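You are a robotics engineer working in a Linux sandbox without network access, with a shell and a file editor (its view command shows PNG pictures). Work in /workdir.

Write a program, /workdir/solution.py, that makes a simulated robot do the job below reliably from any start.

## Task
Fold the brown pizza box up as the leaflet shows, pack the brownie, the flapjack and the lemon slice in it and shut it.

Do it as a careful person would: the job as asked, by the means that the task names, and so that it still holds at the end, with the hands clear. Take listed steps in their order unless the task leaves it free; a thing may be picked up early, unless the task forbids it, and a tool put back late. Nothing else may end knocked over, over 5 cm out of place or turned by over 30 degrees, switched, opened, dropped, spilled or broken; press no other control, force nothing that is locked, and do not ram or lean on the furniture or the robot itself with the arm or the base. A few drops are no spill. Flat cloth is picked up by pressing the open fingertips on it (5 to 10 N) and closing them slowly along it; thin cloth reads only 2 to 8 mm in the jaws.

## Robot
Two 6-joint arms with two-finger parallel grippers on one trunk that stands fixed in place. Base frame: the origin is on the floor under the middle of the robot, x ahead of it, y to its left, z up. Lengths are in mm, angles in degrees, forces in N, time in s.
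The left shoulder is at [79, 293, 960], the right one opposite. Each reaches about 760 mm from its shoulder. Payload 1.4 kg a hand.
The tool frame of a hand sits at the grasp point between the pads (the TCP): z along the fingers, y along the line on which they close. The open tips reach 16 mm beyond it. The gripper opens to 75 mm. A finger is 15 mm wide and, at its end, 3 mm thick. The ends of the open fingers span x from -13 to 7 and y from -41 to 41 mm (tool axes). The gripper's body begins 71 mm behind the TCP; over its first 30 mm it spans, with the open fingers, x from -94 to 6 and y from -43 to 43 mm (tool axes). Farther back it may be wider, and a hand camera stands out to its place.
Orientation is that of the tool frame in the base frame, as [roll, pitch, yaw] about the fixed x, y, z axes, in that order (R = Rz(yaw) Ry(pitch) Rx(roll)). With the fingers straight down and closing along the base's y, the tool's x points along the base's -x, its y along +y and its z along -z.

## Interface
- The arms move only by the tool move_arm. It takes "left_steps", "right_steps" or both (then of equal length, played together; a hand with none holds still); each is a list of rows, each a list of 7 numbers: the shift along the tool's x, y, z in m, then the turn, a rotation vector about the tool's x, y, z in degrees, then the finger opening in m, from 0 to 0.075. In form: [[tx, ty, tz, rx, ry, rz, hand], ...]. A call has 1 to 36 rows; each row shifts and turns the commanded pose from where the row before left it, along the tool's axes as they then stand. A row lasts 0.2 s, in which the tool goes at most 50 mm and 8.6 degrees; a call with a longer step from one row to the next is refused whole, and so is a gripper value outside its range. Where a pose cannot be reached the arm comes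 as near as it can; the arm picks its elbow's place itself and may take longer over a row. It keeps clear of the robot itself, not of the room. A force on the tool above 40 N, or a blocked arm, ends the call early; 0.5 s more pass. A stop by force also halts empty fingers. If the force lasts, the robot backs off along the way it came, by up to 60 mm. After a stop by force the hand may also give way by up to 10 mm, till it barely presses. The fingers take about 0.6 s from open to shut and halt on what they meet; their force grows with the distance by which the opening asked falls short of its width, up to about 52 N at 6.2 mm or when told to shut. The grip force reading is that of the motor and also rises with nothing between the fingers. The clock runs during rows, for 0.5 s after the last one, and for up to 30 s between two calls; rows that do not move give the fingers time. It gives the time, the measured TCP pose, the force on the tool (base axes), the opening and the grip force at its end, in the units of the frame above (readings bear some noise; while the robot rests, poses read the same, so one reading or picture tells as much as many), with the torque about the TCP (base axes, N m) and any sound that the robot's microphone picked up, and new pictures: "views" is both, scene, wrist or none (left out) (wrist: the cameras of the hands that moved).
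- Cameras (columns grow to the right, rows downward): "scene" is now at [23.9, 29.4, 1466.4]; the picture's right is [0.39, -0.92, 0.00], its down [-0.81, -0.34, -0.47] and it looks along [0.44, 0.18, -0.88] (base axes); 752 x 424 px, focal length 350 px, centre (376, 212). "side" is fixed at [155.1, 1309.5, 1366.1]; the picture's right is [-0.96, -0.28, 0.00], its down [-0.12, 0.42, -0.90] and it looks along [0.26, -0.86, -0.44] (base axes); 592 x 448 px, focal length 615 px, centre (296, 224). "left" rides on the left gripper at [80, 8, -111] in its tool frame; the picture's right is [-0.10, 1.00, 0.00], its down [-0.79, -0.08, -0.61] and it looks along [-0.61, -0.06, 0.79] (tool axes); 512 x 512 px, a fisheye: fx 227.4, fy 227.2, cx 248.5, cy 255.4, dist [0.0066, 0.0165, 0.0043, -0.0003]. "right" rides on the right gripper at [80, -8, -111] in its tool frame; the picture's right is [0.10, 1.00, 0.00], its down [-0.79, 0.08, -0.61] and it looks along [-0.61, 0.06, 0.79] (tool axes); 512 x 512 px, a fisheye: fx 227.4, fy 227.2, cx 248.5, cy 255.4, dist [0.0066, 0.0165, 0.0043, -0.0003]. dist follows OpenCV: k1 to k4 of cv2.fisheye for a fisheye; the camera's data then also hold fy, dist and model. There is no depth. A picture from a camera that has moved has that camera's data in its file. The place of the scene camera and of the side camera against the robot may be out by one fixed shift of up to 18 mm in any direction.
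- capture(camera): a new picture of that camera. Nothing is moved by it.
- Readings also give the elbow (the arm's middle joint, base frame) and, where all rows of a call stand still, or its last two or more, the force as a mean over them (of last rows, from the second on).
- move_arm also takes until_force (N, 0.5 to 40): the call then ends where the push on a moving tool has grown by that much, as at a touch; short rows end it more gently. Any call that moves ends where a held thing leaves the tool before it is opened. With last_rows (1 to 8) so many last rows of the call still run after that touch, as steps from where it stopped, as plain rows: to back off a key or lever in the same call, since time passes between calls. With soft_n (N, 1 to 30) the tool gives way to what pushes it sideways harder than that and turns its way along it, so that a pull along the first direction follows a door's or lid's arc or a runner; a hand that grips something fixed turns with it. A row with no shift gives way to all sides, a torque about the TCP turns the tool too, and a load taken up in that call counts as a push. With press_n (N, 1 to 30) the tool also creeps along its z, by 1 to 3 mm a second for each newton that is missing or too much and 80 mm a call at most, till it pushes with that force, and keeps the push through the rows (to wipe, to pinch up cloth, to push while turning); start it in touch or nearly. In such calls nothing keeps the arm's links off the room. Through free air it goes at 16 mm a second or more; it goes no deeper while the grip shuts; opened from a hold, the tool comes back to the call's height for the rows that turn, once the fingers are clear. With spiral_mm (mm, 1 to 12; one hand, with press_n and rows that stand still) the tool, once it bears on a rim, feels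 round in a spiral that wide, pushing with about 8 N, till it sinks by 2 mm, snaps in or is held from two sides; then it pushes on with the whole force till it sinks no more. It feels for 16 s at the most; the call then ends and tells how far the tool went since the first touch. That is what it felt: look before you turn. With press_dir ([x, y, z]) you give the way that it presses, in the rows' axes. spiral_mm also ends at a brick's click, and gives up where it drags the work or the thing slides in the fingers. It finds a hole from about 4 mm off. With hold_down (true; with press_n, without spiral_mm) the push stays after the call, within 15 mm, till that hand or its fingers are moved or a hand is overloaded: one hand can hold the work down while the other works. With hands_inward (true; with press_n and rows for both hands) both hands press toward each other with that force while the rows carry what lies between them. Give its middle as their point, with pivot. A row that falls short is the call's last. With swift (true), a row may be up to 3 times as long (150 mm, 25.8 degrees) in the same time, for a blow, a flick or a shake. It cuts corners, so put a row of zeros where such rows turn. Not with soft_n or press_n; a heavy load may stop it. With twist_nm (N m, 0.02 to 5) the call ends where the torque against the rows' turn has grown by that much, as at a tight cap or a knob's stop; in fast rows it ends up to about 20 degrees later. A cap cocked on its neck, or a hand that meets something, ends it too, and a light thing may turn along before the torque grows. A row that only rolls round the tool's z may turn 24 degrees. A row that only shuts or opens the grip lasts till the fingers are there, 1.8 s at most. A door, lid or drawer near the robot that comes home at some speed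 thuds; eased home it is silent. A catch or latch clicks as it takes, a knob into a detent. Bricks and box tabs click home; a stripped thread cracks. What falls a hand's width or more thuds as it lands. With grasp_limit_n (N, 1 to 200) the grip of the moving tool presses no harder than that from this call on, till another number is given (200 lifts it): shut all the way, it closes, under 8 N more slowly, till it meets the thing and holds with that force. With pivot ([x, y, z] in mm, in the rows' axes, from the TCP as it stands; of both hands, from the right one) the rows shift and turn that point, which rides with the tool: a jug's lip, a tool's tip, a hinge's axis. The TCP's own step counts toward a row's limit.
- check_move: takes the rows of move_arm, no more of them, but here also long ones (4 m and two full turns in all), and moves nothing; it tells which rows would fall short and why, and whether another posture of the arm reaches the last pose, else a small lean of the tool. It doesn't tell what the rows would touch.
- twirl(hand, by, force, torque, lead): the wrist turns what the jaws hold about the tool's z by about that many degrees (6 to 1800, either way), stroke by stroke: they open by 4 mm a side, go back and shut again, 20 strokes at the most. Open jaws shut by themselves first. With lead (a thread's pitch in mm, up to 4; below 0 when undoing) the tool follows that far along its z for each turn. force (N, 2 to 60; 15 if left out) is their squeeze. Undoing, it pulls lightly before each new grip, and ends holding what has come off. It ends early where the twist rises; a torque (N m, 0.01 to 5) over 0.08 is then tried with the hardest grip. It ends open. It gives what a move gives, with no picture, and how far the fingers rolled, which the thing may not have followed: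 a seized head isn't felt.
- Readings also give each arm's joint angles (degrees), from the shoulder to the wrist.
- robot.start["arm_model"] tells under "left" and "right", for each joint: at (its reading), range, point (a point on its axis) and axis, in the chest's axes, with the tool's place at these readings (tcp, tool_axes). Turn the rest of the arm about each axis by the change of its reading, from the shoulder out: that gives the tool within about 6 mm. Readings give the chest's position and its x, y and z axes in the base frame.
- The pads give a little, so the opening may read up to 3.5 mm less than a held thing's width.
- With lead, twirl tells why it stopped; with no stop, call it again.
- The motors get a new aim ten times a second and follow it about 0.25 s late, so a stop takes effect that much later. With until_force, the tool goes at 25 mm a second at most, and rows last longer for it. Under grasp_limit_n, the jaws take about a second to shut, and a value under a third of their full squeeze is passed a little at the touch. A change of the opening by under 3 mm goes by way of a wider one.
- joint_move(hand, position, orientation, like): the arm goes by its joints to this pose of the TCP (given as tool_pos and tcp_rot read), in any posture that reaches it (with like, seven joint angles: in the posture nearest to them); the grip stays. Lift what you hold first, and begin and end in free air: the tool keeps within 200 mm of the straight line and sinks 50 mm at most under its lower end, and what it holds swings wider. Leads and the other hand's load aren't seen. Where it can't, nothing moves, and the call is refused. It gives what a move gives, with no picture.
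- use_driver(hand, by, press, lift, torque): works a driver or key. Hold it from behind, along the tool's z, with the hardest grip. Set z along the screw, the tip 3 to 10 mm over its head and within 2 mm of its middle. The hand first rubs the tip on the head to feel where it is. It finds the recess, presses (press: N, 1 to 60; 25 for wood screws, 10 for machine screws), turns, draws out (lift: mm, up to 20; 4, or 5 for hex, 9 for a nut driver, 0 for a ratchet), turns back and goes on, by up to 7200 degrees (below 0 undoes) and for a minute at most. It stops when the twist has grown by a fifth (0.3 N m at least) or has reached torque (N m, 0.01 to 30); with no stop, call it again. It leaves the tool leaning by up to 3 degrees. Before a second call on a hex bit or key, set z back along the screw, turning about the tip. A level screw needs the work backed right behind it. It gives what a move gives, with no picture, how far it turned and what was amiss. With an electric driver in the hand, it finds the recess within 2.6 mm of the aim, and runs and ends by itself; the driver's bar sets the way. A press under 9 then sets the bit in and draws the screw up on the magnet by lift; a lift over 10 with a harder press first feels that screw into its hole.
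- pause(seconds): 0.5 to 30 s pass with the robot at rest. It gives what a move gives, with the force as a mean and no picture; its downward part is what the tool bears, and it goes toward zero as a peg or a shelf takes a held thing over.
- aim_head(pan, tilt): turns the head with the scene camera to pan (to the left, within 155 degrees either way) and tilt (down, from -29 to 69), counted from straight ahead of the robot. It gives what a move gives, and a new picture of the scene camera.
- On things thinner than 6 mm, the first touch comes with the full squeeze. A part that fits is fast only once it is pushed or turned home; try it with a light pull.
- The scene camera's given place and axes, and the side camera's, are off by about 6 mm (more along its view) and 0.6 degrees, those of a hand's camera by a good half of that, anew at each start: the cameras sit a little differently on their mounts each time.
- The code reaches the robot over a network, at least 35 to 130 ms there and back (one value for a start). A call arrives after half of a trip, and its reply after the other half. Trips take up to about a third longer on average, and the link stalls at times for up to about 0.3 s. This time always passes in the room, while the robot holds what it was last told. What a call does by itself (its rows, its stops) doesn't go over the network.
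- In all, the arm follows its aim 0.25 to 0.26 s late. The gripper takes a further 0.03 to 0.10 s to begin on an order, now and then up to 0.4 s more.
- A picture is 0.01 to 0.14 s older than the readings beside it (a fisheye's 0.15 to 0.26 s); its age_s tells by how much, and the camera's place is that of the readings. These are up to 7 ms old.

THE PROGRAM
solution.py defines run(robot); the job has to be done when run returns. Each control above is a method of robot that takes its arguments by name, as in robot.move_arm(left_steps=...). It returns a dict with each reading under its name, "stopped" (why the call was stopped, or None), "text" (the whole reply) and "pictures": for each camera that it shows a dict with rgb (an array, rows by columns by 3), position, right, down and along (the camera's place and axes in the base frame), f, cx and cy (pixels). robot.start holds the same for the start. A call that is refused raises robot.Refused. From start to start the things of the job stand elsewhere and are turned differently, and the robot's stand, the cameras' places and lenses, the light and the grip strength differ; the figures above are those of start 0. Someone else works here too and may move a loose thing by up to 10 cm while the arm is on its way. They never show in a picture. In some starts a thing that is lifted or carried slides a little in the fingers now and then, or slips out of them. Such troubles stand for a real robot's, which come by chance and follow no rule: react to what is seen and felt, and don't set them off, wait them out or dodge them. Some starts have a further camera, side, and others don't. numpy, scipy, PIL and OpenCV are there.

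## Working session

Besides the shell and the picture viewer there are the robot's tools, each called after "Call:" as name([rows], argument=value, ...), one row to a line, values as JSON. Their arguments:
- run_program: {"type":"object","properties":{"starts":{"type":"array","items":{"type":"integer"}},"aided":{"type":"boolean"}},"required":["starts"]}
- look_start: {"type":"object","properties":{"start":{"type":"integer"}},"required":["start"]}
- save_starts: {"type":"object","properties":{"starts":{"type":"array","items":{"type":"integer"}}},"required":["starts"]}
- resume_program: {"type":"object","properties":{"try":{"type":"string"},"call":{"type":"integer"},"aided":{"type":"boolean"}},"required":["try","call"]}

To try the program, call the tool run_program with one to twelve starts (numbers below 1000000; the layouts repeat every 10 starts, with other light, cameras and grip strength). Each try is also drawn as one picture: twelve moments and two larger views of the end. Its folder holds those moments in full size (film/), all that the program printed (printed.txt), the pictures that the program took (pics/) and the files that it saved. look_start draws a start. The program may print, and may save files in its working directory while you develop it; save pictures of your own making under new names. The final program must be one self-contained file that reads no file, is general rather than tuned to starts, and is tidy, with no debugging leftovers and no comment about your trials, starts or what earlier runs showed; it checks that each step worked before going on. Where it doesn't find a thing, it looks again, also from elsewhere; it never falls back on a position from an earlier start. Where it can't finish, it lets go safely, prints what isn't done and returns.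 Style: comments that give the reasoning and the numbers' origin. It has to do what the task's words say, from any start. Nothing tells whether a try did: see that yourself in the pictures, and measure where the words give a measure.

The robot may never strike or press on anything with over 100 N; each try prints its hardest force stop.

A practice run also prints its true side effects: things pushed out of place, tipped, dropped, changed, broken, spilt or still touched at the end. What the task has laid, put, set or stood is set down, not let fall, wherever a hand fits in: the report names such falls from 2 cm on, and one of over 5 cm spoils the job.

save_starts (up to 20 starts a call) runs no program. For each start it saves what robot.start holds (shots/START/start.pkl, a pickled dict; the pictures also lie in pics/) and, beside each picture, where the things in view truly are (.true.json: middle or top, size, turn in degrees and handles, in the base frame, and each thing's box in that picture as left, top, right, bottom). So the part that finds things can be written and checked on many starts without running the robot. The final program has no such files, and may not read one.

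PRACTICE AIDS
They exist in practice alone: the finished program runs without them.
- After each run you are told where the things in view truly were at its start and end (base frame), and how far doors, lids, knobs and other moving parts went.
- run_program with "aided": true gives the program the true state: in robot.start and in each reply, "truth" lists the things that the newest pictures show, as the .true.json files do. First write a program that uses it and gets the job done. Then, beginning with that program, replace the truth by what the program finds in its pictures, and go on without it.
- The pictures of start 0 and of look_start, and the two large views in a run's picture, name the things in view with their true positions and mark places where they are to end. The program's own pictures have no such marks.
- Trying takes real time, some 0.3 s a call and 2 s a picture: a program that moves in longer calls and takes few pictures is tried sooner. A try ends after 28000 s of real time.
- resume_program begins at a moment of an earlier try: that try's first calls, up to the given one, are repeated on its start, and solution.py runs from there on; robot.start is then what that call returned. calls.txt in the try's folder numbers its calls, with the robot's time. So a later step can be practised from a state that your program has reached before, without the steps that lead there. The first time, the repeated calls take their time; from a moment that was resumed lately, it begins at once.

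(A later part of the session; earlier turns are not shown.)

```bash
cd /workdir/dev; cat f_fold.py
```

```text
# ---------------------------------------------------------------- folding the base

EARS_PLACE = (415, 112, 2)


def fold_axes(box, name, lean, flip=1, pitch=0.0):
    """Jaws across a crease, fingers square to the parent panel, then leaning the way that it folds."""
    _, A, _, N = crease(box, name)
    return turn(A * lean) @ frame(-N, A * flip) @ turn((0, pitch, 0))


def lowest(R, gap=0.0):
    """How far the lowest corner of the fingers' ends lies below their middle."""
    return max(-(R @ vec(x, y, 0))[2] for x in (-6, 7) for y in (-gap / 2 - 3, gap / 2 + 3))


class Flap:
    """Poses of shut fingers at the free edge of a flap that swings up about a crease of the base."""

    def __init__(self, box, name, length, along, flip, pitch=0.0):
        self.box, self.name, self.length, self.flip, self.pitch = box, name, length, flip, pitch
        self.C, self.A, self.O, _ = crease(box, name, along)
        self.force = 245 / length
        self.under = min(length / 5.5, 25)

    def way(self, angle, tilt, under=0.0, off=0.0, z=0.0, inward=0.0, fold=0.0, down=0.0, **more):
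        d = turn(self.A * angle) @ self.O
        n = np.cross(self.A, d)
        p = self.C + self.length * d - FACE * n - under * (UP if angle < 90 else d) + (off + 3) * self.O + z * UP
        pitch = self.pitch * min((p[2] - TABLE) / 85, 1)
        return Way(p, fold_axes(self.box, self.name, tilt, self.flip, pitch), 0, push=fold * n - inward * d - down * UP, **more)


class Folder(Eyes):
    def least_lean(self, hand, points, roll=0.0, aside=0.0):
        """The least lean from the shoulder at which a hand gets to all the points with room to spare."""
        for lean in np.arange(0, 61, 2.0):
            if all(self.arms[hand].solve(p, hand_axes(hand, p, lean, aside, roll))[1] > 14 for p in points):
                return lean
        raise Failed('the %s hand cannot reach %s' % (hand, np.round(points[0])))

    def slide(self, goal, press=8.0):
        start = self.box.place
        goal = goal + np.clip(0.25 * (goal - start), (-5, -5, -5), (5, 5, 5))
        boxes = [Box(*place) for place in np.linspace(start, goal, int(self.box.distance(goal) / 8) + 2)]
        hover, come, drag, leave = {}, {}, {}, {}
        for hand, spot in (('left', (8, 128, FACE)), ('right', (-40, -170, FACE))):
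            points = [b.at(*spot) for b in boxes]
            lean = self.least_lean(hand, [p + 80 * UP for p in points])
            axes = [hand_axes(hand, p, lean) for p in points]
            points = [p + lowest(R) * UP for p, R in zip(points, axes)]
            hover[hand] = Way(points[0] + 80 * UP, axes[0], 0, free=True)
            come[hand] = [Way(points[0] + 8 * UP, axes[0], speed=20), Way(points[0], axes[0], speed=4), Way(points[0], axes[0], push=-press * UP)]
            drag[hand] = [Way(p, R, push=press * (0.45 * unit(p - o) - UP)) for p, o, R in zip(points[1:], points, axes[1:])]
            drag[hand].append(Way(points[-1], axes[-1], push=-press * UP))
            leave[hand] = [Way(points[-1], axes[-1]), Way(points[-1] + 90 * UP, axes[-1])]
        self.move(**hover, rest=2)
        self.confirm('left')
        self.move(**come)
        self.move(**drag, rest=2)
        self.box.place = goal
        for h in HANDS: where(self, h, 'slid')   #D
        self.move(**leave)
        self.park('right')

    def bring(self, *goal):
        self.insist('sliding the box', lambda: self.box.distance(goal) < 12, lambda: self.slide(vec(*goal)), self.look)

    def hold(self, hand, spot, out, aside=0.0, roll=0.0, press=16.0, gap=0.0):
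        """Pins the blank to the table with the fingers' ends."""
        p = self.box.at(*spot, FACE)
        R = hand_axes(hand, p, out, aside, roll)
        p = p + lowest(R, gap) * UP
        self.move(**{hand: Way(p + 85 * UP, R, gap, free=True)}, rest=2)
        self.confirm(hand)
        self.move(**{hand: [Way(p + 8 * UP, R, speed=25), Way(p, R, speed=4), Way(p, R, push=-press * UP)]})
        self.pin = hand, p, R, press

    def brace(self, force):
        """The pinning hand's order for taking a sideways force as well."""
        hand, p, R, press = self.pin
        return {hand: Way(p, R, push=force - press * UP)}

    def unpin(self):
        hand, p, R, _ = self.pin
        self.move(**{hand: [Way(p, R), Way(p + 85 * UP, R)]})
        self.park(hand)

    def bears(self, hand, flap):
        """Whether the fingers still push on the flap: once they slip off, the arm catches up with its order."""
        arm = self.arms[hand]
        LOG('   bears', (links(hand, arm.q)[2] - links(hand, arm.told)[2]) @ flap.O)   #D
        return (links(hand, arm.q)[2] - links(hand, arm.told)[2]) @ flap.O > 8

    def back_off(self, hand, flap):
        p, R = self.arms[hand].pose()
        self.move(**{hand: [Way(p, R), Way(p + 25 * UP, R), flap.way(0, 0, off=12, z=p[2] - TABLE + 25)]}, **self.brace(0 * UP))

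    def lift_edge(self, hand, flap, end, until, rise, shove=9.5):
        """Runs the fingers' ends along the table into the edge of a flat flap, and draws the edge up by friction."""
        way = end.way
        self.move(**{hand: [way(0, 7, off=9, z=70, free=True), way(0, 7, off=9, z=8, speed=20)]})
        self.settle(hand, within=2)
        self.move(**{hand: [way(0, 7, off=8, speed=4), way(0, 7, off=8, down=3), way(0, 7, down=3, inward=1, speed=4)]}, rest=0)
        self.move(**{hand: way(0, 7, down=2.5, inward=shove)}, **self.brace(shove / 3 * flap.O))
        where(self, hand, 'engaged')   #D
        self.move(**{hand: [way(t, 7, z=min(t / 2, rise), inward=shove, fold=0.8 * end.force * min(t / 12, 0.9 + t / 180))
                            for t in np.linspace(0, until, 15)[1:]]})
        where(self, hand, 'lifted'); show(self, 'lifted', hand)   #D
        if self.bears(hand, flap):
            angle = np.degrees(np.arcsin(min((self.arms[hand].pose()[0] - end.C)[2] / end.length, 1)))
            self.move(**{hand: [way(angle, 7, fold=0.4 * end.force), way(angle / 2, 3, off=12)]}, **self.brace(0 * UP))
        else:
            self.back_off(hand, flap)

    def scoop(self, hand, flap, end, until, rise, lifted):
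        """Gets a flat flap up to about 55 degrees. Friction on its edge lifts `end`, the flap or its last
        part, far enough for a crease to take a set; then the fingers come again, behind the edge."""
        way, inward = flap.way, 2.5 + 0.85 * flap.force
        for attempt in range(4):
            if lifted and not attempt:
                self.move(**{hand: way(0, -5, off=10, z=70, free=True)})
            else:
                self.lift_edge(hand, flap, end, until, rise)
            self.move(**{hand: [way(0, -5, off=10, z=10, speed=15), way(0, -5, off=8, down=1, speed=5), way(0, -5, down=1, speed=6),
                                way(0, -5, down=1, inward=inward)]}, **self.brace(0.4 * inward * flap.O))
            where(self, hand, 'under'); show(self, '', hand)   #D
            self.move(**{hand: [way(t, -5, min(flap.under, t), inward=inward * np.interp(t, (20, 45), (1, 0.6)),
                                    fold=flap.force * np.clip((t - 9) / 15, 0, 1)) for t in range(6, 55, 4)]})
            where(self, hand, 'second'); show(self, 'second', hand)   #D
            if self.bears(hand, flap):
                return
            self.back_off(hand, flap)
        raise Failed('the %s would not come up' % flap.name)

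    def push_home(self, hand, toward, most):
        """Pushes harder until the tip has got as far as it was told to. The arm gives about 5 mm a newton."""
        arm = self.arms[hand]
        (p, R), push, more = arm.aim, arm.push[:3], 0
        for _ in range(4):
            short = -self.miss(hand) @ toward
            if short < 1.5 or more >= most:
                break
            more = min(more + 0.3 + 0.2 * short, most)
            self.move(**{hand: Way(p, R, push=push + more * toward)})

    def raise_side(self, name, hand, along, flip, pin):
        flap, first = Flap(self.box, name, 53.2, along, flip), self.box.angles[name]
        way = flap.way
        self.move(**{hand: way(0, 5, off=12, z=100, free=True)})
        self.hold(*pin)
        if first < 40:
            self.scoop(hand, flap, flap, 42, 4, first > 9)
        else:
            self.move(**{hand: [way(first, -5, 8, off=18, z=40), way(first, -5, 8, off=18, speed=15)]})
        self.move(**{hand: [way(t, -5, 8, inward=max(0, (75 - t) / 10), fold=4.6) for t in np.arange(max(first, 60), 125, 8)]})
        where(self, hand, 'over'); show(self, 'over', hand)   #D
        self.move(**{hand: [way(t, -5, 8, fold=4.6 + (t - 122) / 25) for t in range(130, 149, 6)]}, **self.brace(1.5 * flap.O))
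        self.push_home(hand, turn(flap.A * 238) @ flap.O, 4)
        where(self, hand, 'home'); show(self, 'home', hand)   #D
        self.call('pause', seconds=10)
        self.move(**{hand: [way(t, -5, 8, fold=(t - 80) / 20) for t in (135, 115, 95)] + [way(80, -5, 5, off=8), way(80, -2, off=8, z=50)]},
                  **self.brace(0 * UP))
        self.park(hand)
        self.unpin()
        # Its ears have been bent outward a little, against the table.
        self.box.angles.update({name: 87, 'front ear' + name[-1]: -8, 'back ear' + name[-1]: -8})

    def sides_place(self):
        """Turned so that each hand gets at one side; the near side's edge needs the table under it."""
        return max(417, self.edge + 95), 130, 38

    def place_blank(self):
        """The second survey is made where the folding will be done, so the arms are known best there."""
        self.bring(*self.sides_place())
        self.survey(POSTURES)

    def fold_sides(self):
        for name, how in (('side-', ('right', -72, 1, ('left', (8, -72), 27, -27, -23))),
                          ('side+', ('left', 70, -1, ('right', (-2, 70), 28, -3, -95)))):
            def step():
                self.bring(*self.sides_place())
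                self.raise_side(name, *how)
            self.insist('raising a side', lambda: self.box.angles[name] > 82, step, lambda: self.look(name))
            mark(self, name)   #D

    def push_ear(self, hand, name, roll, until=143):
        C, A, O, N = crease(self.box, name)
        C = C + A * (TABLE + 20 - C[2]) / A[2]
        R = hand_axes(hand, C, self.least_lean(hand, [C + 50 * turn(A * t) @ O + 40 * UP for t in (-30, 30, 90, 145)], roll), 0, roll)
        outer = -np.sign(R[:, 1] @ N)
        corners = [R @ vec(7, outer * y, -h) for h in (0, 28) for y in (15, 18 + 0.27 * h)]

        def way(angle, force=0.0, z=0.0, **more):
            d = turn(A * angle) @ O
            n = np.cross(A, d)
            r = np.interp(angle, (30, 90), (48, 43))
            return Way(C + r * d - (max(n @ c for c in corners) + FACE) * n - (d @ corners[0]) * d + z * UP, R, 30, push=force * n, **more)
        first = self.box.angles[name] - 16
        self.move(**{hand: [way(first, z=50, free=True), way(first, z=40)]})
        self.settle(hand, within=2)
        self.move(**{hand: [way(first, speed=15)] + [way(t, np.clip((t - first - 12) / 8, 0, 1.8)) for t in np.linspace(first + 10, until, 19)]})
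        where(self, hand, name); show(self, '', hand)   #D
        self.call('pause', seconds=8)
        self.move(**{hand: [way(until - 25, 1), way(95), way(65), way(65, z=55)]})

    def stand_corner(self, hand, name, roll):
        """Folding an ear pushes its side outward; a push on their corner stands it up again."""
        C, A, O, N = crease(self.box, name)
        inward = unit(N * (1, 1, 0))
        p = C + A * (TABLE + 20 - C[2]) / A[2] + 20 * UP - 6 * O - 7 * inward
        R = hand_axes(hand, p, self.least_lean(hand, [p - 18 * inward + 40 * UP], roll), 0, roll)
        self.move(**{hand: [Way(p - 18 * inward + 35 * UP, R, 0, free=True), Way(p - 18 * inward, R, speed=20), Way(p, R, speed=8),
                            Way(p + 5 * inward, R, push=3.5 * inward)]}, rest=4)
        where(self, hand, 'nudge'); show(self, '', hand)   #D
        self.move(**{hand: [Way(p - 15 * inward, R), Way(p - 15 * inward + 40 * UP, R)]})

    def fold_ears(self):
        # The check looks from the box's other end: from straight above, an ear is only a line.
        for end, hand, rolls, pin, y in (('back ear', 'left', (-75, -100), ('right', (0, -82), 27), -60),
                                         ('front ear', 'right', (90, 100), ('left', (0, 75), 20), 25)):
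            def amiss():
                return [(s, roll) for s, roll in zip('+-', rolls) if self.box.angles[end + s] < 75 or self.box.angles['side' + s] < 80]

            def step():
                self.bring(*EARS_PLACE)
                self.hold(*pin, press=19, gap=70)
                for s, roll in amiss():
                    if self.box.angles[end + s] < 75:
                        self.push_ear(hand, end + s, roll)
                    self.stand_corner(hand, end + s, roll)
                    self.box.angles.update({end + s: 88, 'side' + s: 85})
                self.park(hand)
                self.unpin()
            self.insist('folding the ears in', lambda: not amiss(), step, lambda: self.look(end + '+', end + '-', y=y))
            mark(self, end)   #D

    def clicks(self):
        return self.heard.count('click')

    def curl(self):
        return self.box.angles['top'] + self.box.angles['inner']

    def raise_front(self):
        """Stands the front wall against the ears, by the far edge of the strip that hangs on it."""
        box, flap = self.box, Flap(self.box, 'front', 111, -12, 1, -15)
        first, last = 60, 90
        if box.angles['front'] + self.curl() < 40:
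            self.scoop('right', flap, Flap(box, 'inner', 51.1, -12, 1), 50, 9, box.angles['front'] + self.curl() > 15)
        else:      # it has sprung back from an earlier go, and stands in an arch
            edge = box.point('inner', -12, -207.6)[0] - flap.C
            flap = Flap(box, 'front', np.linalg.norm(edge), -12, 1, -15)
            first = np.degrees(np.arctan2(edge[2], edge @ flap.O))
            last = first + 90 - box.angles['front']
            self.move(right=[flap.way(first, -5, 15, off=28, z=50, free=True), flap.way(first, -5, 15, off=28, speed=15)])
        self.move(right=[flap.way(t, -5, 22, inward=max(0, (80 - t) / 10), fold=2.0) for t in np.linspace(first, last, 7)])
        where(self, 'right', 'up'); show(self, 'up', 'right'); mark(self, 'G')   #D

    def roll_over(self):
        """One finger's back leads the inner wall over; the jaws open so that the other stays outside the front wall."""
        (C, A, O, _), arm = crease(self.box, 'front', -12), self.arms['right']

        def way(t):
            d, n = turn(A * t) @ UP, turn(A * t) @ -O
            # The finger starts low on the 51 mm strip, as the soft arm may run ahead and off its edge.
            lead = C + WALL * UP + 6.9 * turn(A * t / 2) @ UP + np.interp(t, (30, 75), (29, 37)) * d - FACE * n
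            tilt = np.interp(t, (0, 60, 90, 120, 160), (-5, -25, -25, -14, 0))
            inward = turn(A * tilt) @ -O
            lead = lead - np.interp(t, (70, 110), (3, 0)) * inward
            gap = max(((C - lead) @ O + FACE) / cosd(tilt) + np.interp(t, (10, 45, 88, 115), (0, 15, 15, 0)), 0)
            push = np.interp(t, (0, 15, 70), (2, 4.4, 5.2)) * (max(cosd(t), 0.1) * -O - 1.15 * sind(t) * UP)
            return Way(lead - gap / 2 * inward, fold_axes(self.box, 'front', tilt, 1, np.interp(t, (60, 150), (-15, -7.5))), gap, push=push)
        for part in np.array_split(np.arange(7.5, 151, 7.5), 5):
            if part[-1] > self.curl():
                self.move(right=[way(t) for t in part if t > self.curl()])
                if part[-1] > 80:
                    self.push_home('right', -UP, 8)
                fingers(self, 'right', part[-1]); show(self, '', 'right')   #D
                if part[-1] == 60 and self.miss('right') @ O > 11:
                    raise Failed('the finger slipped off the inner wall')
            if part[-1] == 90:
                self.unpin()
        # The tabs have to ride over the floor, and that takes the whole grip at the inner wall's very edge.
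        # With 32 mm between them the fingers get down there before the tabs touch.
        for _ in range(3):
            p, R = arm.pose()[0], way(180).R
            p = vec(*(p - (32 - arm.opening) / 2 * O)[:2], TABLE + CARD + 1)
            self.move(right=Way(p, R, 32, speed=4, push=-7 * UP), rest=2)
            self.push_home('right', -UP, 8)
            fingers(self, 'right', 'low'); show(self, '', 'right')   #D
            self.move(right=[Way(p, R, push=-UP), Way(p + 6 * O, R, 18, speed=2), Way(p + 10 * O, R, 0)], rest=7)
            fingers(self, 'right', 'squeezed'); show(self, '', 'right'); mark(self, 'H')   #D
            if arm.opening < 11:
                break
        if not 6 < arm.opening < 11:
            raise Failed('the inner wall did not close on the ears')
        self.box.angles.update({'front': 90, 'top': 80, 'inner': 100}, **{n: 90 for n in CREASES if 'side' in n or 'ear' in n})

    def lock_roll(self):
        """Begins with the roll in the jaws. The tabs lie over their slots only while it is squeezed, so the
        fingers slide down it with a light grip, and their friction draws the inner wall down."""
        arm = self.arms['right']
        p, R = arm.pose()
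        high, low = vec(*p[:2], TABLE + 24), vec(*p[:2], TABLE + 4)
        if p[2] < TABLE + 15:
            self.release('right', Way(p, R, 26))
            self.move(right=Way(high, R, speed=8))
            self.move(right=Way(high, R, 0), rest=4)
        fingers(self, 'right', 'high'); show(self, '', 'right', True)   #D
        self.move(right=Way(high, R, push=-18 * UP), rest=4)
        fingers(self, 'right', 'borne'); show(self, '', 'right', True)   #D
        self.move(right=Way(low, R, push=-18 * UP, speed=4), rest=6, grasp_limit_n=16)
        fingers(self, 'right', 'slid'); show(self, '', 'right', True)   #D
        self.move(right=Way(low, R), rest=2)
        p, R = arm.pose()
        self.release('right', Way(p, R, 45), grasp_limit_n=200)
        self.move(right=Way(vec(*p[:2], TABLE + 103), R))
        show(self, 'open', 'right', True)   #D
        if self.clicks() < 2:
            self.press_roll(vec(*p[:2], TABLE + 58))
        self.park('right')

    def press_roll(self, top):
        """Sets the shut fingers across the roll's top and bears down, for tabs that have caught but not clicked."""
        arm, Y = self.arms['right'], self.box.R[:, 1]
        top, across = top + Y, frame(-UP, -Y) @ turn((12, 0, 0))
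        self.move(right=[Way(top + 45 * UP, across, 0), Way(top + 8 * UP, across)])
        self.settle('right', within=1)
        if arm.opening > 1:
            raise Failed('the inner wall has sprung up again')
        self.move(right=[Way(top, across, speed=3), Way(top, across, push=-4 * UP)])
        fingers(self, 'right', 'on top')   #D
        top = arm.pose()[0]
        for force in (12, 19):
            self.move(right=Way(top, across, push=-force * UP), rest=6)
            fingers(self, 'right', force)   #D
            if self.clicks() > 1:
                break
        self.move(right=[Way(top, across), Way(top + 45 * UP, across)])

    def wall_way(self, z, **more):
        """The right hand's pose over the rolled wall."""
        return Way(self.box.at(-10, -93.2, z), self.box.R @ frame(-UP, (-1, 0, 0)) @ turn((0, -18, 0)), **more)

    def grip_wall(self, z):
        self.move(right=self.wall_way(110, gap=45, free=True), rest=2)
        self.box = self.confirm('right')
        self.move(right=self.wall_way(66))
        self.settle('right', within=2)
        self.move(right=self.wall_way(z, speed=15))
        self.settle('right', within=1.5)
        self.move(right=self.wall_way(z, gap=0), rest=4)
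        fingers(self, 'right', 'wall')   #D
        if not 5 < self.arms['right'].opening < 12:
            raise Failed('the fingers did not get the front wall')

    def fold_front(self):
        def step():
            if self.curl() > 165:
                self.grip_wall(24)
            else:
                self.fold_ears()
                self.bring(*EARS_PLACE)
                self.hold('left', (0, 50), 10, gap=70)
                self.raise_front()
                self.roll_over()
            self.lock_roll()
        self.insist('locking the front wall', lambda: self.clicks() > 1 and self.curl() > 165, step,
                    lambda: self.look() if self.clicks() > 1 else self.look('front', hand='right'))
```

```bash
cd /workdir/dev; cat g_lid.py
```

```text
# ---------------------------------------------------------------- the lid

class Lidder(Folder):
    holding = False

    def take_wall(self, z=18.5):
        if not self.holding:
            self.grip_wall(z)
            self.holding = True

    def leave_wall(self):
        p, R = self.arms['right'].aim
        self.release('right', Way(p, R, 35))
        self.move(right=Way(p + 70 * UP, R))
        self.holding = False

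    def put_down(self):
        held, self.holding = self.holding, False
        if held and self.box.rock:
            level, self.box.rock = self.carried(self.box.place, 0, speed=5), 0.0
            self.move(right=level)

    def carried(self, place, rock, **more):
        """The right hand's pose once it has taken the box to a place."""
        (p, R), box = self.arms['right'].aim, self.box.moved(place).rocked(rock)
        return Way(box.at(*self.box.local(p)), box.R @ self.box.R.T @ R, **more)

    def carry(self, *place, rock=0.0):
        """Slides the box by its front wall, and rocks it forward to bring the lid higher."""
        box = self.box
        n = int(max(box.distance(place) / 12, abs(rock - box.rock) / 2)) + 2
        self.move(right=[self.carried(x[:3], x[3]) for x in np.linspace((*box.place, box.rock), (*place, rock), n)[1:]])
        self.box = box.moved(place).rocked(rock)
        if self.arms['right'].opening < 5:
            self.holding, self.box.rock = False, 0.0
            raise Failed('the box slipped out of the fingers')

    def high_way(self, x, y):
        """The left hand above the half-raised lid."""
        p = vec(x, y, 1030)
        return Way(p, hand_axes('left', p, 32), 75, free=True)

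    def look_at_lid(self, *unsure):
        """Sees the lid from the side, with the left hand's camera."""
        for x, y in ((330, 290), (350, 340), (330, 230)):
            self.move(left=self.high_way(x, y), rest=2)
            box = self.fit_box([self.hand_view('left')], unsure)
            if box:
                self.box = box
                versus(self, 'lid')   #D
                return
        raise Failed('the lid is not where it was')

    def behind_lid(self, back, lid, reach, off=0.0, force=0.0, **more):
        """The left fingers on the lid's outer face, so far from its crease. While the lid is low,
        its edge rides on their sloping back."""
        box, slope = self.box, back + lid
        p, P = box.moved(back=back, lid=lid).point('lid', 0, 149.5 + reach, -FACE - np.interp(slope, (10, 50, 85), (19, 9, 2)) - off)
        R = fold_axes(box, 'back', np.interp(slope, (40, 90, 160), (-45, -38, -45)), -1, np.interp(reach, (160, 200), (-15, -25)))
        return Way(p, R, 0, push=force * P[:, 2], **more)

    def raise_lid(self):
        """The lid's own crease may take half of the bend, so the fingers go ever deeper behind the lid as it rises."""
        box = self.box

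        def way(back, lid, **more):
            return self.behind_lid(back, lid, np.interp(back + lid, (10, 40, 90), (208, 200, 140)), **more)
        # Below 10 degrees the slanting hand would meet the table, so the box is rocked to lift the lid's edge over it.
        back, lid = max(box.angles['back'] - 4, 10), max(box.angles['lid'], 0)
        first, out = way(back, lid, speed=15), box.R[:, 1]
        level, rocked = (self.carried(box.place, rock, speed=5) for rock in (0, np.clip(0.6 * (back + 6 - box.angles['back']), 0, 10)))
        self.move(left=[Way(first.p + 50 * out + 80 * UP, first.R, 0, free=True), Way(first.p + 50 * out, first.R)], right=rocked)
        self.move(left=first)
        self.move(left=[way(t, max(t / 6, lid), speed=12) for t in np.linspace(back, 90, 18)[1:]] + [way(90, t) for t in (20, 25)], right=level)
        where(self, 'left', 'lid up'); show(self, '', 'left')   #D
        self.call('pause', seconds=10)
        last = way(35, 8, off=15)
        self.move(left=[way(t, t / 5) for t in range(80, 39, -10)] + [last, Way(last.p + 30 * out + 60 * UP, last.R)])

    def slope(self):
        return self.box.angles['back'] + self.box.angles['lid']

    def raise_back(self):
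        def step():
            self.park('left')
            self.take_wall()
            self.carry(420, 95, 8)
            self.raise_lid()
            self.box.angles.update(back=36, lid=8)
        self.insist('raising the back wall', lambda: self.slope() > 36, step, lambda: self.look_at_lid('back'))
        mark(self, 'J')   #D

    def bend(self, way, come, first, until, rests):
        """Pinches a flap of the lid, turns it well past its place and holds it there till the crease has set."""
        self.move(left=[way(t, 48, 60, free=t == come[0]) for t in come])
        self.settle('left', within=2)
        self.move(left=way(first))
        self.move(left=way(first, gap=0), rest=4)
        fingers(self, 'left', 'pinched'); show(self, '', 'left')   #D
        if self.arms['left'].opening < 0.6:
            self.move(left=[way(first, gap=40), way(first, 48)])
            return False
        self.move(left=[way(t, twist=0.25) for t in np.linspace(first, until, 17)[1:]])
        fingers(self, 'left', 'over'); show(self, '', 'left')   #D
        self.call('pause', seconds=8)
        self.move(left=[way(t) for t in np.linspace(until, rests, 8)[1:]])
        self.release('left', way(rests, gap=38))
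        self.move(left=way(rests, 50))
        return True

    def fold_wing(self, name, slope, come):
        self.take_wall()
        self.carry(440, 30, 45, rock=np.clip(slope - self.slope(), 0, 18))
        self.look_at_lid()
        box, first = self.box, self.box.angles[name]

        def way(t, out=0.0, gap=None, twist=0.0, **more):
            C, A, O, _ = crease(box, name, 55)
            along = box.point('lid', 0, 0)[1][:, 1]
            d = turn(A * t) @ O
            R = frame(-along * cosd(22) - d * sind(22), -d)
            return Way(C + 33 * d - out * R[:, 2], R, gap, twist=twist * A, **more)
        if self.bend(way, [t for t in come if t > first] + [first], first, 153, 90):
            box.angles[name] = 89

    def fold_flap(self):
        self.take_wall()
        self.carry(435, 95, -12, rock=np.clip(47 - self.slope(), 0, 10))
        self.look_at_lid()
        box, first = self.box, self.box.angles['flap'] + 10

        def way(t, out=0.0, gap=None, twist=0.0, **more):
            C, A, O, _ = crease(box.moved(back=box.angles['back'] - np.interp(t, (50, 110), (0, 10))), 'flap', -20)
            d = turn(A * t) @ O
            return Way(C + (16 + out) * d, frame(-d, -A) @ turn((0, -30, 0)), gap, twist=twist * A, **more)
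        if self.bend(way, [first], first, 130, 70):
            box.angles['flap'] = 68

    def fold_lid_edges(self):
        for name, rests, step in (('wing+', 89, lambda: self.fold_wing('wing+', 47, ())),
                                  ('wing-', 89, lambda: self.fold_wing('wing-', 58, (75, 50, 25))), ('flap', 68, self.fold_flap)):
            self.insist('folding the lid\'s ' + name[:4], lambda: self.box.angles[name] > rests - 16, step, lambda: self.look_at_lid(name))
            self.box.angles[name] = rests      # surer than the picture, which shows it nearly edge-on
            mark(self, name)   #D

    def stop_way(self, tilt, z, gap, off=0.0):
        box = self.box
        R = fold_axes(box, 'back', tilt, -1, -18)
        return Way(box.at(-10, -98 - off, z) + gap / 2 * turn(box.R[:, 0] * tilt) @ box.R[:, 1], R, gap)

    def lower_lid(self):
        box, stop = self.box, self.stop_way

        def behind(back, lid, **more):
            return self.behind_lid(back, lid, np.interp(back + lid, (95, 125), (158, 95)), **more)
        back, lid = box.angles['back'], box.angles['lid']
        first = behind(back, lid, off=25)
        self.move(left=[Way(first.p + 35 * box.R[:, 1] + 45 * UP, first.R, 0, free=True), first])
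        self.move(left=[behind(t, lid + (t - back) / 6, force=min((t - back) / 10, 1.7)) for t in np.linspace(back, 90, 10)])
        where(self, 'left', 'up'); show(self, '', 'left')   #D
        # The right hand turns out of the lid's way about its outer finger, which stays as a stop.
        self.holding = False
        self.move(right=[stop(0, 27, 30), stop(5, 42, 36), stop(25, 44, 36), stop(48, 44, 36)])
        self.move(left=[behind(90, t, force=2.0) for t in np.linspace(lid + 15, 55, 6)])
        where(self, 'left', 'half'); show(self, '', 'right'); mark(self, 'N')   #D

    def tuck(self):
        box, stop = self.box, self.stop_way
        X, Y = box.R[:, 0], box.R[:, 1]
        right = self.arms['right']

        def astride(lid, flap, **more):
            """The right fingers astride the lid's front edge: one on the lid, one on the flap."""
            now = box.moved(back=90, lid=lid, flap=flap)
            upper = now.point('lid', 0, 333 - 30, -FACE - 1)[0]
            lower = now.point('flap', 0, 333 + 34, -FACE - 1)[0]
            return Way((upper + lower) / 2, frame(-np.cross(X, upper - lower), -X) @ turn((0, -22, 0)),
                       np.linalg.norm(upper - lower), **more)
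        self.move(right=[stop(48, 48, 36, 20), stop(45, 70, 50, 70)])
        self.move(left=self.behind_lid(90, 60, 95, force=2.2))
        flap = box.angles['flap']
        w = astride(63, flap)
        self.move(right=[Way(w.p - 45 * w.R[:, 2] - 40 * Y, w.R, w.gap), Way(w.p - 30 * w.R[:, 2], w.R)])
        self.settle('right', within=2)
        self.hand_view('right')   #D
        self.move(right=astride(63, flap, speed=8, push=-1.2 * UP))
        fingers(self, 'right', 'astride'); show(self, '', 'right')   #D
        p, R = self.arms['left'].aim
        fence, F = box.at(0, 96.6 + FACE + 7, 25), fold_axes(box, 'back', -5, -1, -10)
        self.move(left=[Way(p + 30 * UP, R), Way(fence + 30 * Y + 70 * UP, F), Way(fence + 20 * Y, F), Way(fence, F, speed=6, push=-Y)])
        where(self, 'left', 'fence'); show(self, '', 'right'); mark(self, 'O')   #D
        fence, push, brace = self.arms['left'].pose()[0], -1.2 * UP, -Y
        steps = [(63, t) for t in np.linspace(flap, 118, 7)[1:]] + [(63, 118), (67, 118), (71, 116), (75, 113), (78, 110), (80, 108)]
        for lid, t in steps:
            self.move(right=astride(lid, t, push=push, speed=6), left=Way(fence, F, push=brace - (push @ Y) * Y))
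            LOG('   ', lid, round(t), 'push', push @ box.R, 'miss', self.miss('right') @ box.R, 'L', self.miss('left') @ box.R); show(self, '', 'right')   #D
            push = push - 0.7 * right.force_for(self.miss('right'))
            push = push * min(1, 13 / np.linalg.norm(push))
            brace = brace - 0.5 * self.arms['left'].force_for(self.miss('left'))
        fingers(self, 'right', 'in'); mark(self, 'P')   #D
        # The lower finger steps back; the upper one pushes the lid home.
        w = astride(81, 108)
        tip = w.p + w.gap / 2 * w.R[:, 1] * np.sign(w.R[:, 1] @ Y)
        R = fold_axes(box, 'back', 15, -1, -20)
        off = 28 * R[:, 1] * np.sign(R[:, 1] @ Y)
        self.move(right=Way(tip - off, R, 56, push=-3 * UP, speed=6), left=Way(fence, F, push=-2 * Y))
        fingers(self, 'right', 'free'); show(self, '', 'right')   #D
        tip[2] = TABLE + 56
        self.move(right=[Way(tip - off, R, push=-4 * UP, speed=6), Way(tip - off, R, push=-8 * UP)])
        fingers(self, 'right', 'home'); show(self, '', 'right')   #D
        self.call('pause', seconds=10)
        self.move(left=[Way(fence + 15 * Y, F), Way(fence + 25 * Y + 100 * UP, F)])
        self.move(right=[Way(tip - off, R), Way(tip - off + 100 * UP, R, speed=10)])
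        box.angles.update(back=90, lid=90, flap=90)

    def shut(self):
        def step():
            self.take_wall(27)
            self.carry(max(420, self.edge + 105), 90, 5)
            self.look_at_lid()
            self.lower_lid()
            self.tuck()
            self.park(*HANDS)
        self.insist('shutting the lid', lambda: self.slope() > 172, step, lambda: self.look_at_lid('back'), 1)
```

```bash
cd /workdir/dev; cat h_cake.py z_dev.py; cat ../mk; cat o17.py
```

```text
# ---------------------------------------------------------------- the cakes

GRASP = 8          # the fingers' ends above a cake's underside: the arm may be 4 mm off
LEAN = 10          # more, and the fingers' sloping backs would meet the far wall inside the box
OFF = 12           # for the same reason a cake is held so far from its middle, toward the camera
PACK_PLACE = (420, 15, 22)
SLOTS = (68, -54, 0)      # where the cakes go, from the box's middle toward the lid; the front leaves room for the flap


def cake_axes(yaw):
    """Jaws across a cake whose length lies along `yaw`; the camera is at the end that `yaw` points from."""
    return frame(-UP, -heading(yaw)) @ turn((0, -LEAN, 0))


def cake_grip(place, yaw, z):
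    return vec(*place[:2], TABLE + z) - OFF * heading(yaw), cake_axes(yaw)


def patch(place, length=CAKE[0], width=CAKE[1]):
    """A rectangle on the table."""
    return place[:2] + np.array(whole([(length / 2, -width / 2), (length / 2, width / 2)])) @ turn(UP * place[2])[:2, :2].T


def apart(a, b):
    """The gap between two convex patches of the table, each given by its points; below 0 if they overlap."""
    return max((q @ edges[:, :2].T + edges[:, 2]).min(0).max() for edges, q in ((ConvexHull(a).equations, b), (ConvexHull(b).equations, a)))


def footprint(box):
    return np.concatenate(box.corners())[:, :2]


class Packer(Lidder):
    taken = None       # the pose in which the right hand took the cake that it holds
    packed = ()        # the cakes that have been given a slot

    def grasp_yaw(self, x, y, yaw):
        """Of the two ways round to take a cake, the one that leaves more room, and that room: to the joints'
        limits, or from the hand's camera (110 mm behind the tip) to the robot's own stand."""
        def room(a):
            return min(x - (110 + OFF) * cosd(a) - 200, *(self.arms['right'].solve(*cake_grip((x, y), a, z))[1] for z in (5, 86)))
        best = max(yaw, yaw + 180, key=room)
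        return best, room(best)

    def out_of_reach(self, name):
        return self.grasp_yaw(*self.cakes[name].place)[1] < 12

    def cake_in(self, view, cake, within):
        """The cake as a picture shows it, if it lies within so many mm of where it is thought to be."""
        seen, score = search(cake, view, vec(*within), np.arange(-90, 90, 10))
        LOG('   cake', cake.name, '%.2f' % score)   #D
        least = 0.5 if cake.floor == TABLE else 0.25      # in the box, a wall may hide a part of it
        return refine(seen, [view], {'place': (10, 10, 10)}, (4, 2, 1.5)) if score > least else None

    def find_cake(self, name):
        """Looks for a cake on the whole table: with the scene camera, then with the right hand's."""
        low, high = vec(self.edge, self.end), vec(780, 330)
        anywhere = Cake(name, *(low + high) / 2, 0)
        self.park('right')
        cake = self.cake_in(self.scene_view(), anywhere, (high - low) / 2)
        for x, y in ((400, -200), (550, -150), (420, 0)):
            if not cake:
                self.move(right=self.look_way('right', vec(x, y, TABLE + 200)), rest=2)
                cake = self.cake_in(self.hand_view('right'), anywhere, (high - low) / 2)
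        if not cake:
            raise Failed('the %s is nowhere to be seen' % name)
        self.cakes[name] = cake
        versus(self, 'found', cake)   #D

    def hover(self, name, way_for):
        """Brings the right hand over a cake, and follows it if the hand's camera shows it elsewhere."""
        for _ in range(3):
            cake = self.cakes[name]
            self.move(right=way_for(cake.place), rest=2)
            seen = self.cake_in(self.hand_view('right'), cake, (130, 130))
            if not seen:
                raise Failed('the %s is not where it was' % name)
            self.cakes[name] = seen
            versus(self, 'hover', seen)   #D
            if seen.distance(cake.place) < 20:
                break
        return self.cakes[name].place

    def draw(self, name, goal):
        """Presses lightly on a cake that is too far off to be lifted, and draws it nearer."""
        def over(place):
            p = vec(*place[:2], TABLE + 80)
            return Way(p, hand_axes('right', p, self.least_lean('right', [p], 90), 0, 90), 0, free=True)
        place, z = self.hover(name, over), self.cakes[name].floor + CAKE[2]
        points = np.linspace((*place[:2], z), (*goal[:2], z), 9)
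        lean = self.least_lean('right', [points[0] + 40 * UP], 90)
        axes = [hand_axes('right', p, lean, 0, 90) for p in points]
        points = [p + lowest(R) * UP for p, R in zip(points, axes)]
        self.move(right=Way(points[0] + 10 * UP, axes[0], speed=20))
        self.settle('right', within=2)
        self.move(right=[Way(points[0], axes[0], speed=4), Way(points[0], axes[0], push=-3 * UP)])
        self.move(right=[Way(p, R, push=3 * (0.5 * unit(p - o) - UP), speed=15) for p, o, R in zip(points[1:], points, axes[1:])])
        where(self, 'right', 'drawn')   #D
        self.move(right=[Way(points[-1], axes[-1]), Way(points[-1] + 70 * UP, axes[-1])])

    def lift(self, name):
        def over(place, z=86, **more):
            return Way(*cake_grip(place, self.grasp_yaw(*place)[0], z), 64, **more)
        arm, place = self.arms['right'], self.hover(name, lambda place: over(place, free=True))
        self.move(right=[over(place, 60), over(place, 36)])
        self.settle('right', within=2)
        self.move(right=[over(place, GRASP + 6, speed=12), over(place, GRASP, speed=3)])
        self.settle('right', within=1.5)
        where(self, 'right', 'round')   #D
        self.play({'right': [(arm.told, 0.0)]}, rest=6, grasp_limit_n=12)
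        fingers(self, 'right', 'cake')   #D
        self.taken = arm.aim
        if not 35 < arm.opening < 44:
            raise Failed('the fingers did not get the %s across its width' % name)
        self.move(right=[Way(arm.aim[0] + 12 * UP, arm.aim[1], speed=6), Way(arm.aim[0] + 80 * UP, arm.aim[1], speed=22)], rest=2, carrying=True)

    def bring_over(self, p, R):
        """Carries a cake at a height where it clears the box's walls (58 mm) by 2 cm."""
        self.move(right=Way((*p[:2], TABLE + 88), R, speed=30, free=True), rest=2, carrying=True)
        self.settle('right', within=2)

    def set_down(self, p, R):
        self.move(right=[Way(p + 7 * UP, R, speed=12), Way(p, R, speed=3), Way(p, R, push=-1.2 * UP)], carrying=True)
        fingers(self, 'right', 'laid')   #D
        self.let_go()

    def let_go(self):
        arm = self.arms['right']
        self.play({'right': [(arm.told, max(50.0, arm.opening + 5))]}, rest=3, grasp_limit_n=200)
        self.taken = None
        self.move(right=Way(arm.aim[0] + 30 * UP, arm.aim[1], speed=12))

    def put_down(self):
        """A cake that is still in the fingers goes back to where it was taken from."""
        arm = self.arms['right']
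        if self.taken and 35 < arm.opening < 44:
            p, R = arm.pose()
            self.move(right=Way((*p[:2], TABLE + 88), R, speed=15))
            self.bring_over(*self.taken)
            self.set_down(*self.taken)
        elif self.taken:
            self.let_go()
        super().put_down()

    def free_spot(self, name, keep_out, drawn):
        """A place for a cake where the fingers get round it, as near the table's corner as can be, so
        that there is room for the next. One that is drawn keeps its turn and needs a free way."""
        cake = self.cakes[name]
        others = [c.place for n, c in self.cakes.items() if n != name]
        spots = [vec(x, y, yaw) for x in np.arange(self.edge + 35, 560, 10) for y in np.arange(-290, -140, 10)
                 for yaw in ([cake.place[2]] if drawn else (90, 0))]
        for spot in sorted(spots, key=lambda s: cake.distance(s) if drawn else s[0] + 0.5 * abs(s[1] + 230) - s[2] / 3):
            ground = patch(spot)
            way = np.r_[ground, patch(cake.place)]
            if ((ground.min(0) > (self.edge + 10, self.end + 6)).all() and apart(ground, keep_out) > (0 if drawn else 15)
                    and all(apart(patch(spot, 104, 68), patch(other, 104, 68)) > 0 for other in others)
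                    and not (drawn and any(apart(way, patch(other)) < 4 for other in others))
                    and self.grasp_yaw(*spot)[1] > (22 if drawn else 15)):
                return spot

    def shift(self, name, spot):
        self.lift(name)
        p, R = cake_grip(spot, self.grasp_yaw(*spot)[0], GRASP)
        self.bring_over(p, R)
        self.set_down(p, R)

    def clear_cakes(self):
        """Moves any cake aside that lies where the box will be slid and folded."""
        places = np.linspace(self.sides_place(), np.add(EARS_PLACE, (0, -15, 0)), 4)
        keep_out = np.concatenate([footprint(Box(*place)) for place in places])
        self.park(*HANDS)
        for name in CAKES:
            self.find_cake(name)
        for _ in range(8):
            names = sorted((n for n, c in self.cakes.items() if apart(patch(c.place), keep_out) < 6), key=lambda n: self.cakes[n].place[0])
            plans = [(n, self.out_of_reach(n), self.free_spot(n, keep_out, self.out_of_reach(n))) for n in names]
            plans = [plan for plan in plans if plan[2] is not None]
            LOG('clear', names, plans)   #D
            if not plans:
                return
            name, far, spot = plans[0]
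            if self.attempt('moving the %s aside' % name, lambda: (self.draw if far else self.shift)(name, spot)):
                self.withdraw()
            self.find_cake(name)

    def in_box(self, name):
        """A cake's place in the box's frame, or None if it lies outside."""
        x, y, _ = self.box.local(vec(*self.cakes[name].place[:2], TABLE))
        return (x, y) if max(abs(x), abs(y)) < 80 else None

    def lay(self, name, y):
        """Puts the held cake across the box. A last look tells whether it has slid along the fingers, or the box has moved."""
        for _ in range(3):
            box = self.box
            self.bring_over(box.at(-22, y, 0), cake_axes(box.place[2]))
            view, (p, R) = self.hand_view('right'), self.arms['right'].pose()
            self.box = self.seen_in(view)
            if self.box.distance(box.place) < 15:
                break
        along = np.arange(10, 100)
        own = sample(view.coloured(name), view.pixels(p - GRASP * UP + along[:, None] * unit(R[:, 0] * (1, 1, 0))))
        slid = along[np.cumsum(2 * own - 1).argmax()] - CAKE[0] / 2
        LOG('   slid', slid)   #D
        if abs(slid + OFF) > 22:
            raise Failed('the %s has slid in the fingers' % name)
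        # Beyond x = -12 the fingers' sloping backs would meet the far wall.
        p, R = self.box.at(min(slid - 4, -12), y, FACE + GRASP), cake_axes(self.box.place[2])
        self.move(right=Way(p + 62 * UP, R, speed=10), carrying=True)
        self.settle('right', within=3)
        self.set_down(p, R)
        self.cakes[name] = Cake(name, *(p - slid * self.box.R[:, 0])[:2], self.box.place[2], TABLE + CARD)

    def shove(self, name, slot):
        """The open fingers need room beside a cake, so the last way to the front or the back wall is a push."""
        (x, y), s, R = self.in_box(name), np.sign(slot), cake_axes(self.box.place[2])

        def way(y, z, **more):
            return Way(self.box.at(min(x, -12), y, FACE + z), R, **more)
        if self.arms['right'].aim[0][2] > TABLE + 60:
            self.move(right=way(y - 34 * s, 80, gap=0, free=True))
        self.move(right=[way(y - 34 * s, 38, gap=0), way(y - 34 * s, 9, speed=12), way(slot - 24 * s, 9, speed=5),
                         way(slot - 42 * s, 9), way(slot - 42 * s, 38)])

    def look_for(self, name):
        """Looks into the box for a cake, then round the table."""
        view = self.look(hand='right')
        seen = self.cake_in(view, Cake(name, *self.box.place, TABLE + CARD), (72, 72))
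        if seen:
            self.cakes[name] = seen
            versus(self, 'inside', seen)   #D
        if not (seen and self.in_box(name)):
            self.find_cake(name)

    def in_the_way(self, name):
        """Whether the lid's wings or its flap, which come down 85 mm from the middle, would land on a cake."""
        corners = self.box.local(np.c_[patch(self.cakes[name].place), np.full(4, TABLE)])
        return abs(corners[:, 0]).max() > 82 or corners[:, 1].min() < -84

    def pack_one(self, name, slot):
        def short():
            return np.sign(slot) * (slot - self.in_box(name)[1]) > 12

        def step():
            if not self.in_box(name):
                if self.out_of_reach(name):
                    spot = self.free_spot(name, footprint(self.box), True)
                    return self.draw(name, vec(430, -200) if spot is None else spot)
                middle = np.mean([(self.in_box(n) or (0, 0))[1] for n in CAKES if n != name])
                self.lift(name)
                self.lay(name, 36 * np.sign(slot) or middle)
            elif self.in_the_way(name):
                return self.draw(name, self.box.at(-4, max(self.in_box(name)[1], SLOTS[1] + 4), 0))
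            if slot:
                self.shove(name, slot)
            self.move(right=Way(self.arms['right'].aim[0] + 50 * UP, self.arms['right'].aim[1]))
        self.insist('packing the ' + name, lambda: self.in_box(name) and not short() and not self.in_the_way(name),
                    step, lambda: self.look_for(name), 6)

    def pack(self):
        def step():
            self.take_wall()
            self.carry(*PACK_PLACE)
            self.leave_wall()
            self.park(*HANDS)
        self.insist('bringing the box to the cakes', lambda: self.box.distance(PACK_PLACE) < 30, step, lambda: self.look(hand='right'))
        for name in CAKES:
            if name not in self.packed:
                self.find_cake(name)
        mark(self, 'M')   #D
        for k, slot in enumerate(SLOTS):
            if k == len(self.packed):      # the nearest goes first, which makes room for drawing the far ones in
                self.packed += (min((n for n in CAKES if n not in self.packed),
                                    key=lambda n: (self.out_of_reach(n), np.hypot(*(self.cakes[n].place[:2] - (430, -200))))),)
            self.pack_one(self.packed[k], slot)
        mark(self, 'M1')   #D


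import pickle, base64, traceback, time
np.set_printoptions(precision=1, suppress=True, linewidth=220, legacy='1.25')
_log = None
def LOG(*a):
    global _log
    if _log is None: _log = open('log.txt', 'w')
    print(*[round(float(x), 1) if isinstance(x, (float, np.floating)) else vec(*x) if isinstance(x, tuple) else x for x in a], file=_log, flush=True)
TRUE_NAMES = {'left side': 'side-', 'right side': 'side+', 'left front ear': 'front ear-', 'right front ear': 'front ear+',
              'left back ear': 'back ear-', 'right back ear': 'back ear+', 'front wall': 'front', 'wall top': 'top',
              'inner wall': 'inner', 'back wall': 'back', 'lid': 'lid', 'lid flap': 'flap', 'left lid wing': 'wing-', 'right lid wing': 'wing+'}
class Counted:
    def __init__(s, robot, n):
        s._r, s.n, s.start, s.Refused, s.truth, s.fresh, s.truths = robot, n, robot.start, robot.Refused, {}, set(), {}
        s.take(robot.start)
    def take(s, r):
        if r.get('truth'):
            s.fresh = set()
            for t in r['truth']:
                n = t['name'].replace('brown pizza box', '').strip() or 'box'
                n = TRUE_NAMES.get(n, n); s.truth[n] = t; s.fresh.add(n)
    def __getattr__(s, k):
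        f = getattr(s._r, k)
        def g(**a):
            r = f(**a); s.n += 1; s.take(r); s.pic = r.get('pictures')
            ex = [l for l in r['text'].split('\n') if not l.startswith(('left_', 'right_', 'time_s', 'chest', 'head', 'left joints', 'right joints'))]
            ex = [l for l in ex if not l.startswith('stops so far')]
            if ex and k == 'move_arm': LOG('   #', s.n, ex)
            if r.get('stopped') and 'held thing' not in r['stopped']: LOG('   ##', [l for l in r['text'].split('\n') if 'joint angles' in l or 'tool_pos' in l or 'contact_force' in l or 'gap' in l])
            return r
        return g
FILM = False
def show(j, tag='', cam=None, always=False):
    """logs the truth"""
    r = j.robot
    if not (FILM or always): return
    if cam: j.call('capture', camera=cam)
    b = r.truth.get('box')
    LOG('T', r.n, tag, b and (b['centre'], b['yaw'], b['tilt']).__repr__(), {n: t['now'] for n, t in r.truth.items() if 'now' in t and n in r.fresh and abs(t['now']) > .5 and (FILM or n in ('front', 'top', 'inner'))})
def where(j, h, tag=''):
    a = j.arms[h]
    LOG(' ', j.robot.n, tag, h[0], 'at', j.box.local(a.pose()[0]), 'miss', j.miss(h) @ j.box.R, 'F', a.force @ j.box.R, 'gap', a.opening)
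def plain(v):
    if isinstance(v, (Arm, Thing)): return ('OBJ', type(v).__name__, plain(v.__dict__))
    if isinstance(v, dict): return {k: plain(x) for k, x in v.items()}
    return v
def obj(v):
    if isinstance(v, tuple) and len(v) == 3 and isinstance(v[0], str) and v[0] == 'OBJ':
        o = object.__new__(globals()[v[1]]); o.__dict__.update(obj(v[2])); return o
    if isinstance(v, dict): return {k: obj(x) for k, x in v.items()}
    return v
def mark(j, name):
    d = {k: v for k, v in j.__dict__.items() if k not in ('robot', 'last')}
    pickle.dump((j.robot.n, plain(d), j.robot.truth), open('mark_%s.pkl' % name.replace(' ', '_'), 'wb'))
    LOG('== MARK', name, 'call', j.robot.n, 't', j.last['time_s'])
def keep(j, view, cam):
    r = j.robot
    pickle.dump((cam, view.p, view.R, {k: cv2.imencode('.png', np.ascontiguousarray(v))[1] if k == 'rgb' else v for k, v in r.pic[cam].items()}, plain(j.box), plain(j.cakes), {n: r.truth[n] for n in r.fresh}, getattr(j, 'gauge', None)), open('view_%03d.pkl' % r.n, 'wb'))
def gauge(j):
    t = j.robot.truth.get('box')
    if t:
        j.gauge = (j.box.place.copy(), vec(*t['centre'][:2], t['yaw']))
        LOG('gauge', j.gauge[0] - j.gauge[1], 'edges', j.edge, j.end, 'scene', j.scene is not None, 'fingers', *[a.fingers for a in j.arms.values()])
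def true_place(g, t):
    a, b = g
    return vec(*(a[:2] + turn(UP * (a[2] - b[2]))[:2, :2] @ (t['centre'][:2] - b[:2])), t['yaw'] + a[2] - b[2])
def versus(j, tag, cake=None):
    r = j.robot
    if cake is not None:
        e = (cake.place - true_place(j.gauge, r.truth[cake.name]) + (0, 0, 90)) if cake.name in r.fresh else None
        LOG('V', r.n, tag, cake.name, cake.place, 'err', None if e is None else vec(e[0], e[1], e[2] % 180 - 90)); return
    LOG('V', r.n, tag, j.box.place, 'err', j.box.place - true_place(j.gauge, r.truth['box']) if 'box' in r.fresh else None,
        ' '.join('%s %.0f/%s' % (n.replace('back ear', 'be').replace('front ear', 'fe'), a, round(r.truth[n]['now']) if n in r.fresh else '') for n, a in j.box.angles.items() if abs(a) > 1 or n in r.fresh and abs(r.truth[n]['now']) > 1))
def make(cls, robot):
    if RESUME is None: return cls(Counted(robot, 0))
    n, d, truth = pickle.loads(base64.b64decode(RESUME))
    j = cls(Counted(robot, n)); j.__dict__.update(obj(d))
    if 'longer' in d: j.edge, j.end, j.gauge = 245, -360, (vec(415 - 5.3, 106.6, .65), vec(415, 100, 0))
    j.robot.truth = {**truth, **j.robot.truth}
    return j
def fingers(j, h, tag):
    a = j.arms[h]; p, R = a.pose(); b = j.box; o = R[:, 1] * a.opening / 2
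    LOG('  ', j.robot.n, tag, 'grip', j.last[h + '_grasp_force'], 'gap', a.opening, 'tips', b.local(p - o), b.local(p + o), 'F', a.force @ b.R)
#!/usr/bin/env python3
# mk [-r RUN MARK] files... : joins dev files into solution.py
import sys,pickle,base64,py_compile,glob
a=sys.argv[1:]; res=None
if a[0]=='-r':
    f=glob.glob(f'/workdir/runs/{a[1]}*/mark_{a[2]}.pkl')[0]; b=open(f,'rb').read(); res=base64.b64encode(b).decode(); print('resume',f.split('/')[3],'call',pickle.loads(b)[0]); a=a[3:]
s=''.join(open('/workdir/dev/'+f).read() for f in ['a_core.py','b_box.py','c_see.py','d_job0.py']+a[:-1]+['z_dev.py']+a[-1:])
s+='\nRESUME = %r\n'%res
open('/workdir/solution.py','w').write(s); py_compile.compile('/workdir/solution.py',doraise=True)
src=open('plan.py').read(); exec(src[:src.index('def fold_axes')]); exec(src[src.index('def plate'):src.index('def path_balls')])
def way(box,rock,back,lid,flap,pitch,out=0,x=-30):
    b=box.rocked(rock).moved(back=back,lid=lid); C,A,O,_=crease(b,'flap',x); d=turn(A*flap)@O
    return C+(16+out)*d, frame(-d,-A)@turn((0,pitch,0))
res=[]
for place in [(420,95,8),(420,60,8),(430,60,20),(440,30,30),(430,40,15),(440,30,45),(435,95,-12),(420,40,0)]:
  box=Box(*place)
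  for rock,f0 in ((18,10),):
    path=[(rock,-2,-2,f0,45),(rock,-2,-2,f0,0),(rock,10,6,-8,0),(rock/2,30,8,-10,0),(0,50,8,-10,0),(0,70,8,-10,0),(0,90,10,-10,0),(0,90,22,-10,0),(0,36,3,0,0),(0,36,3,0,45)]
    print(place)
    for pitch in (-15,-30,-45,-60):
        o=[]
        for r,bk,l,f,out in path:
            p,R=way(box,r,bk,l,f,pitch,out); B,room,q=balls('left',p,R,40)
            bb=box.rocked(r); Br=balls('right',bb.at(-10,-93.2,18.5),bb.R@frame(-UP,(-1,0,0))@turn((0,-18,0)),8)[0]
            o.append('%d'%room+('p%d'%plate(B[:27]) if plate(B[:27])<40 else '')+('a%d'%apart(B,Br) if apart(B,Br)<45 else ''))
        print('   ',pitch,' '.join(o))
```

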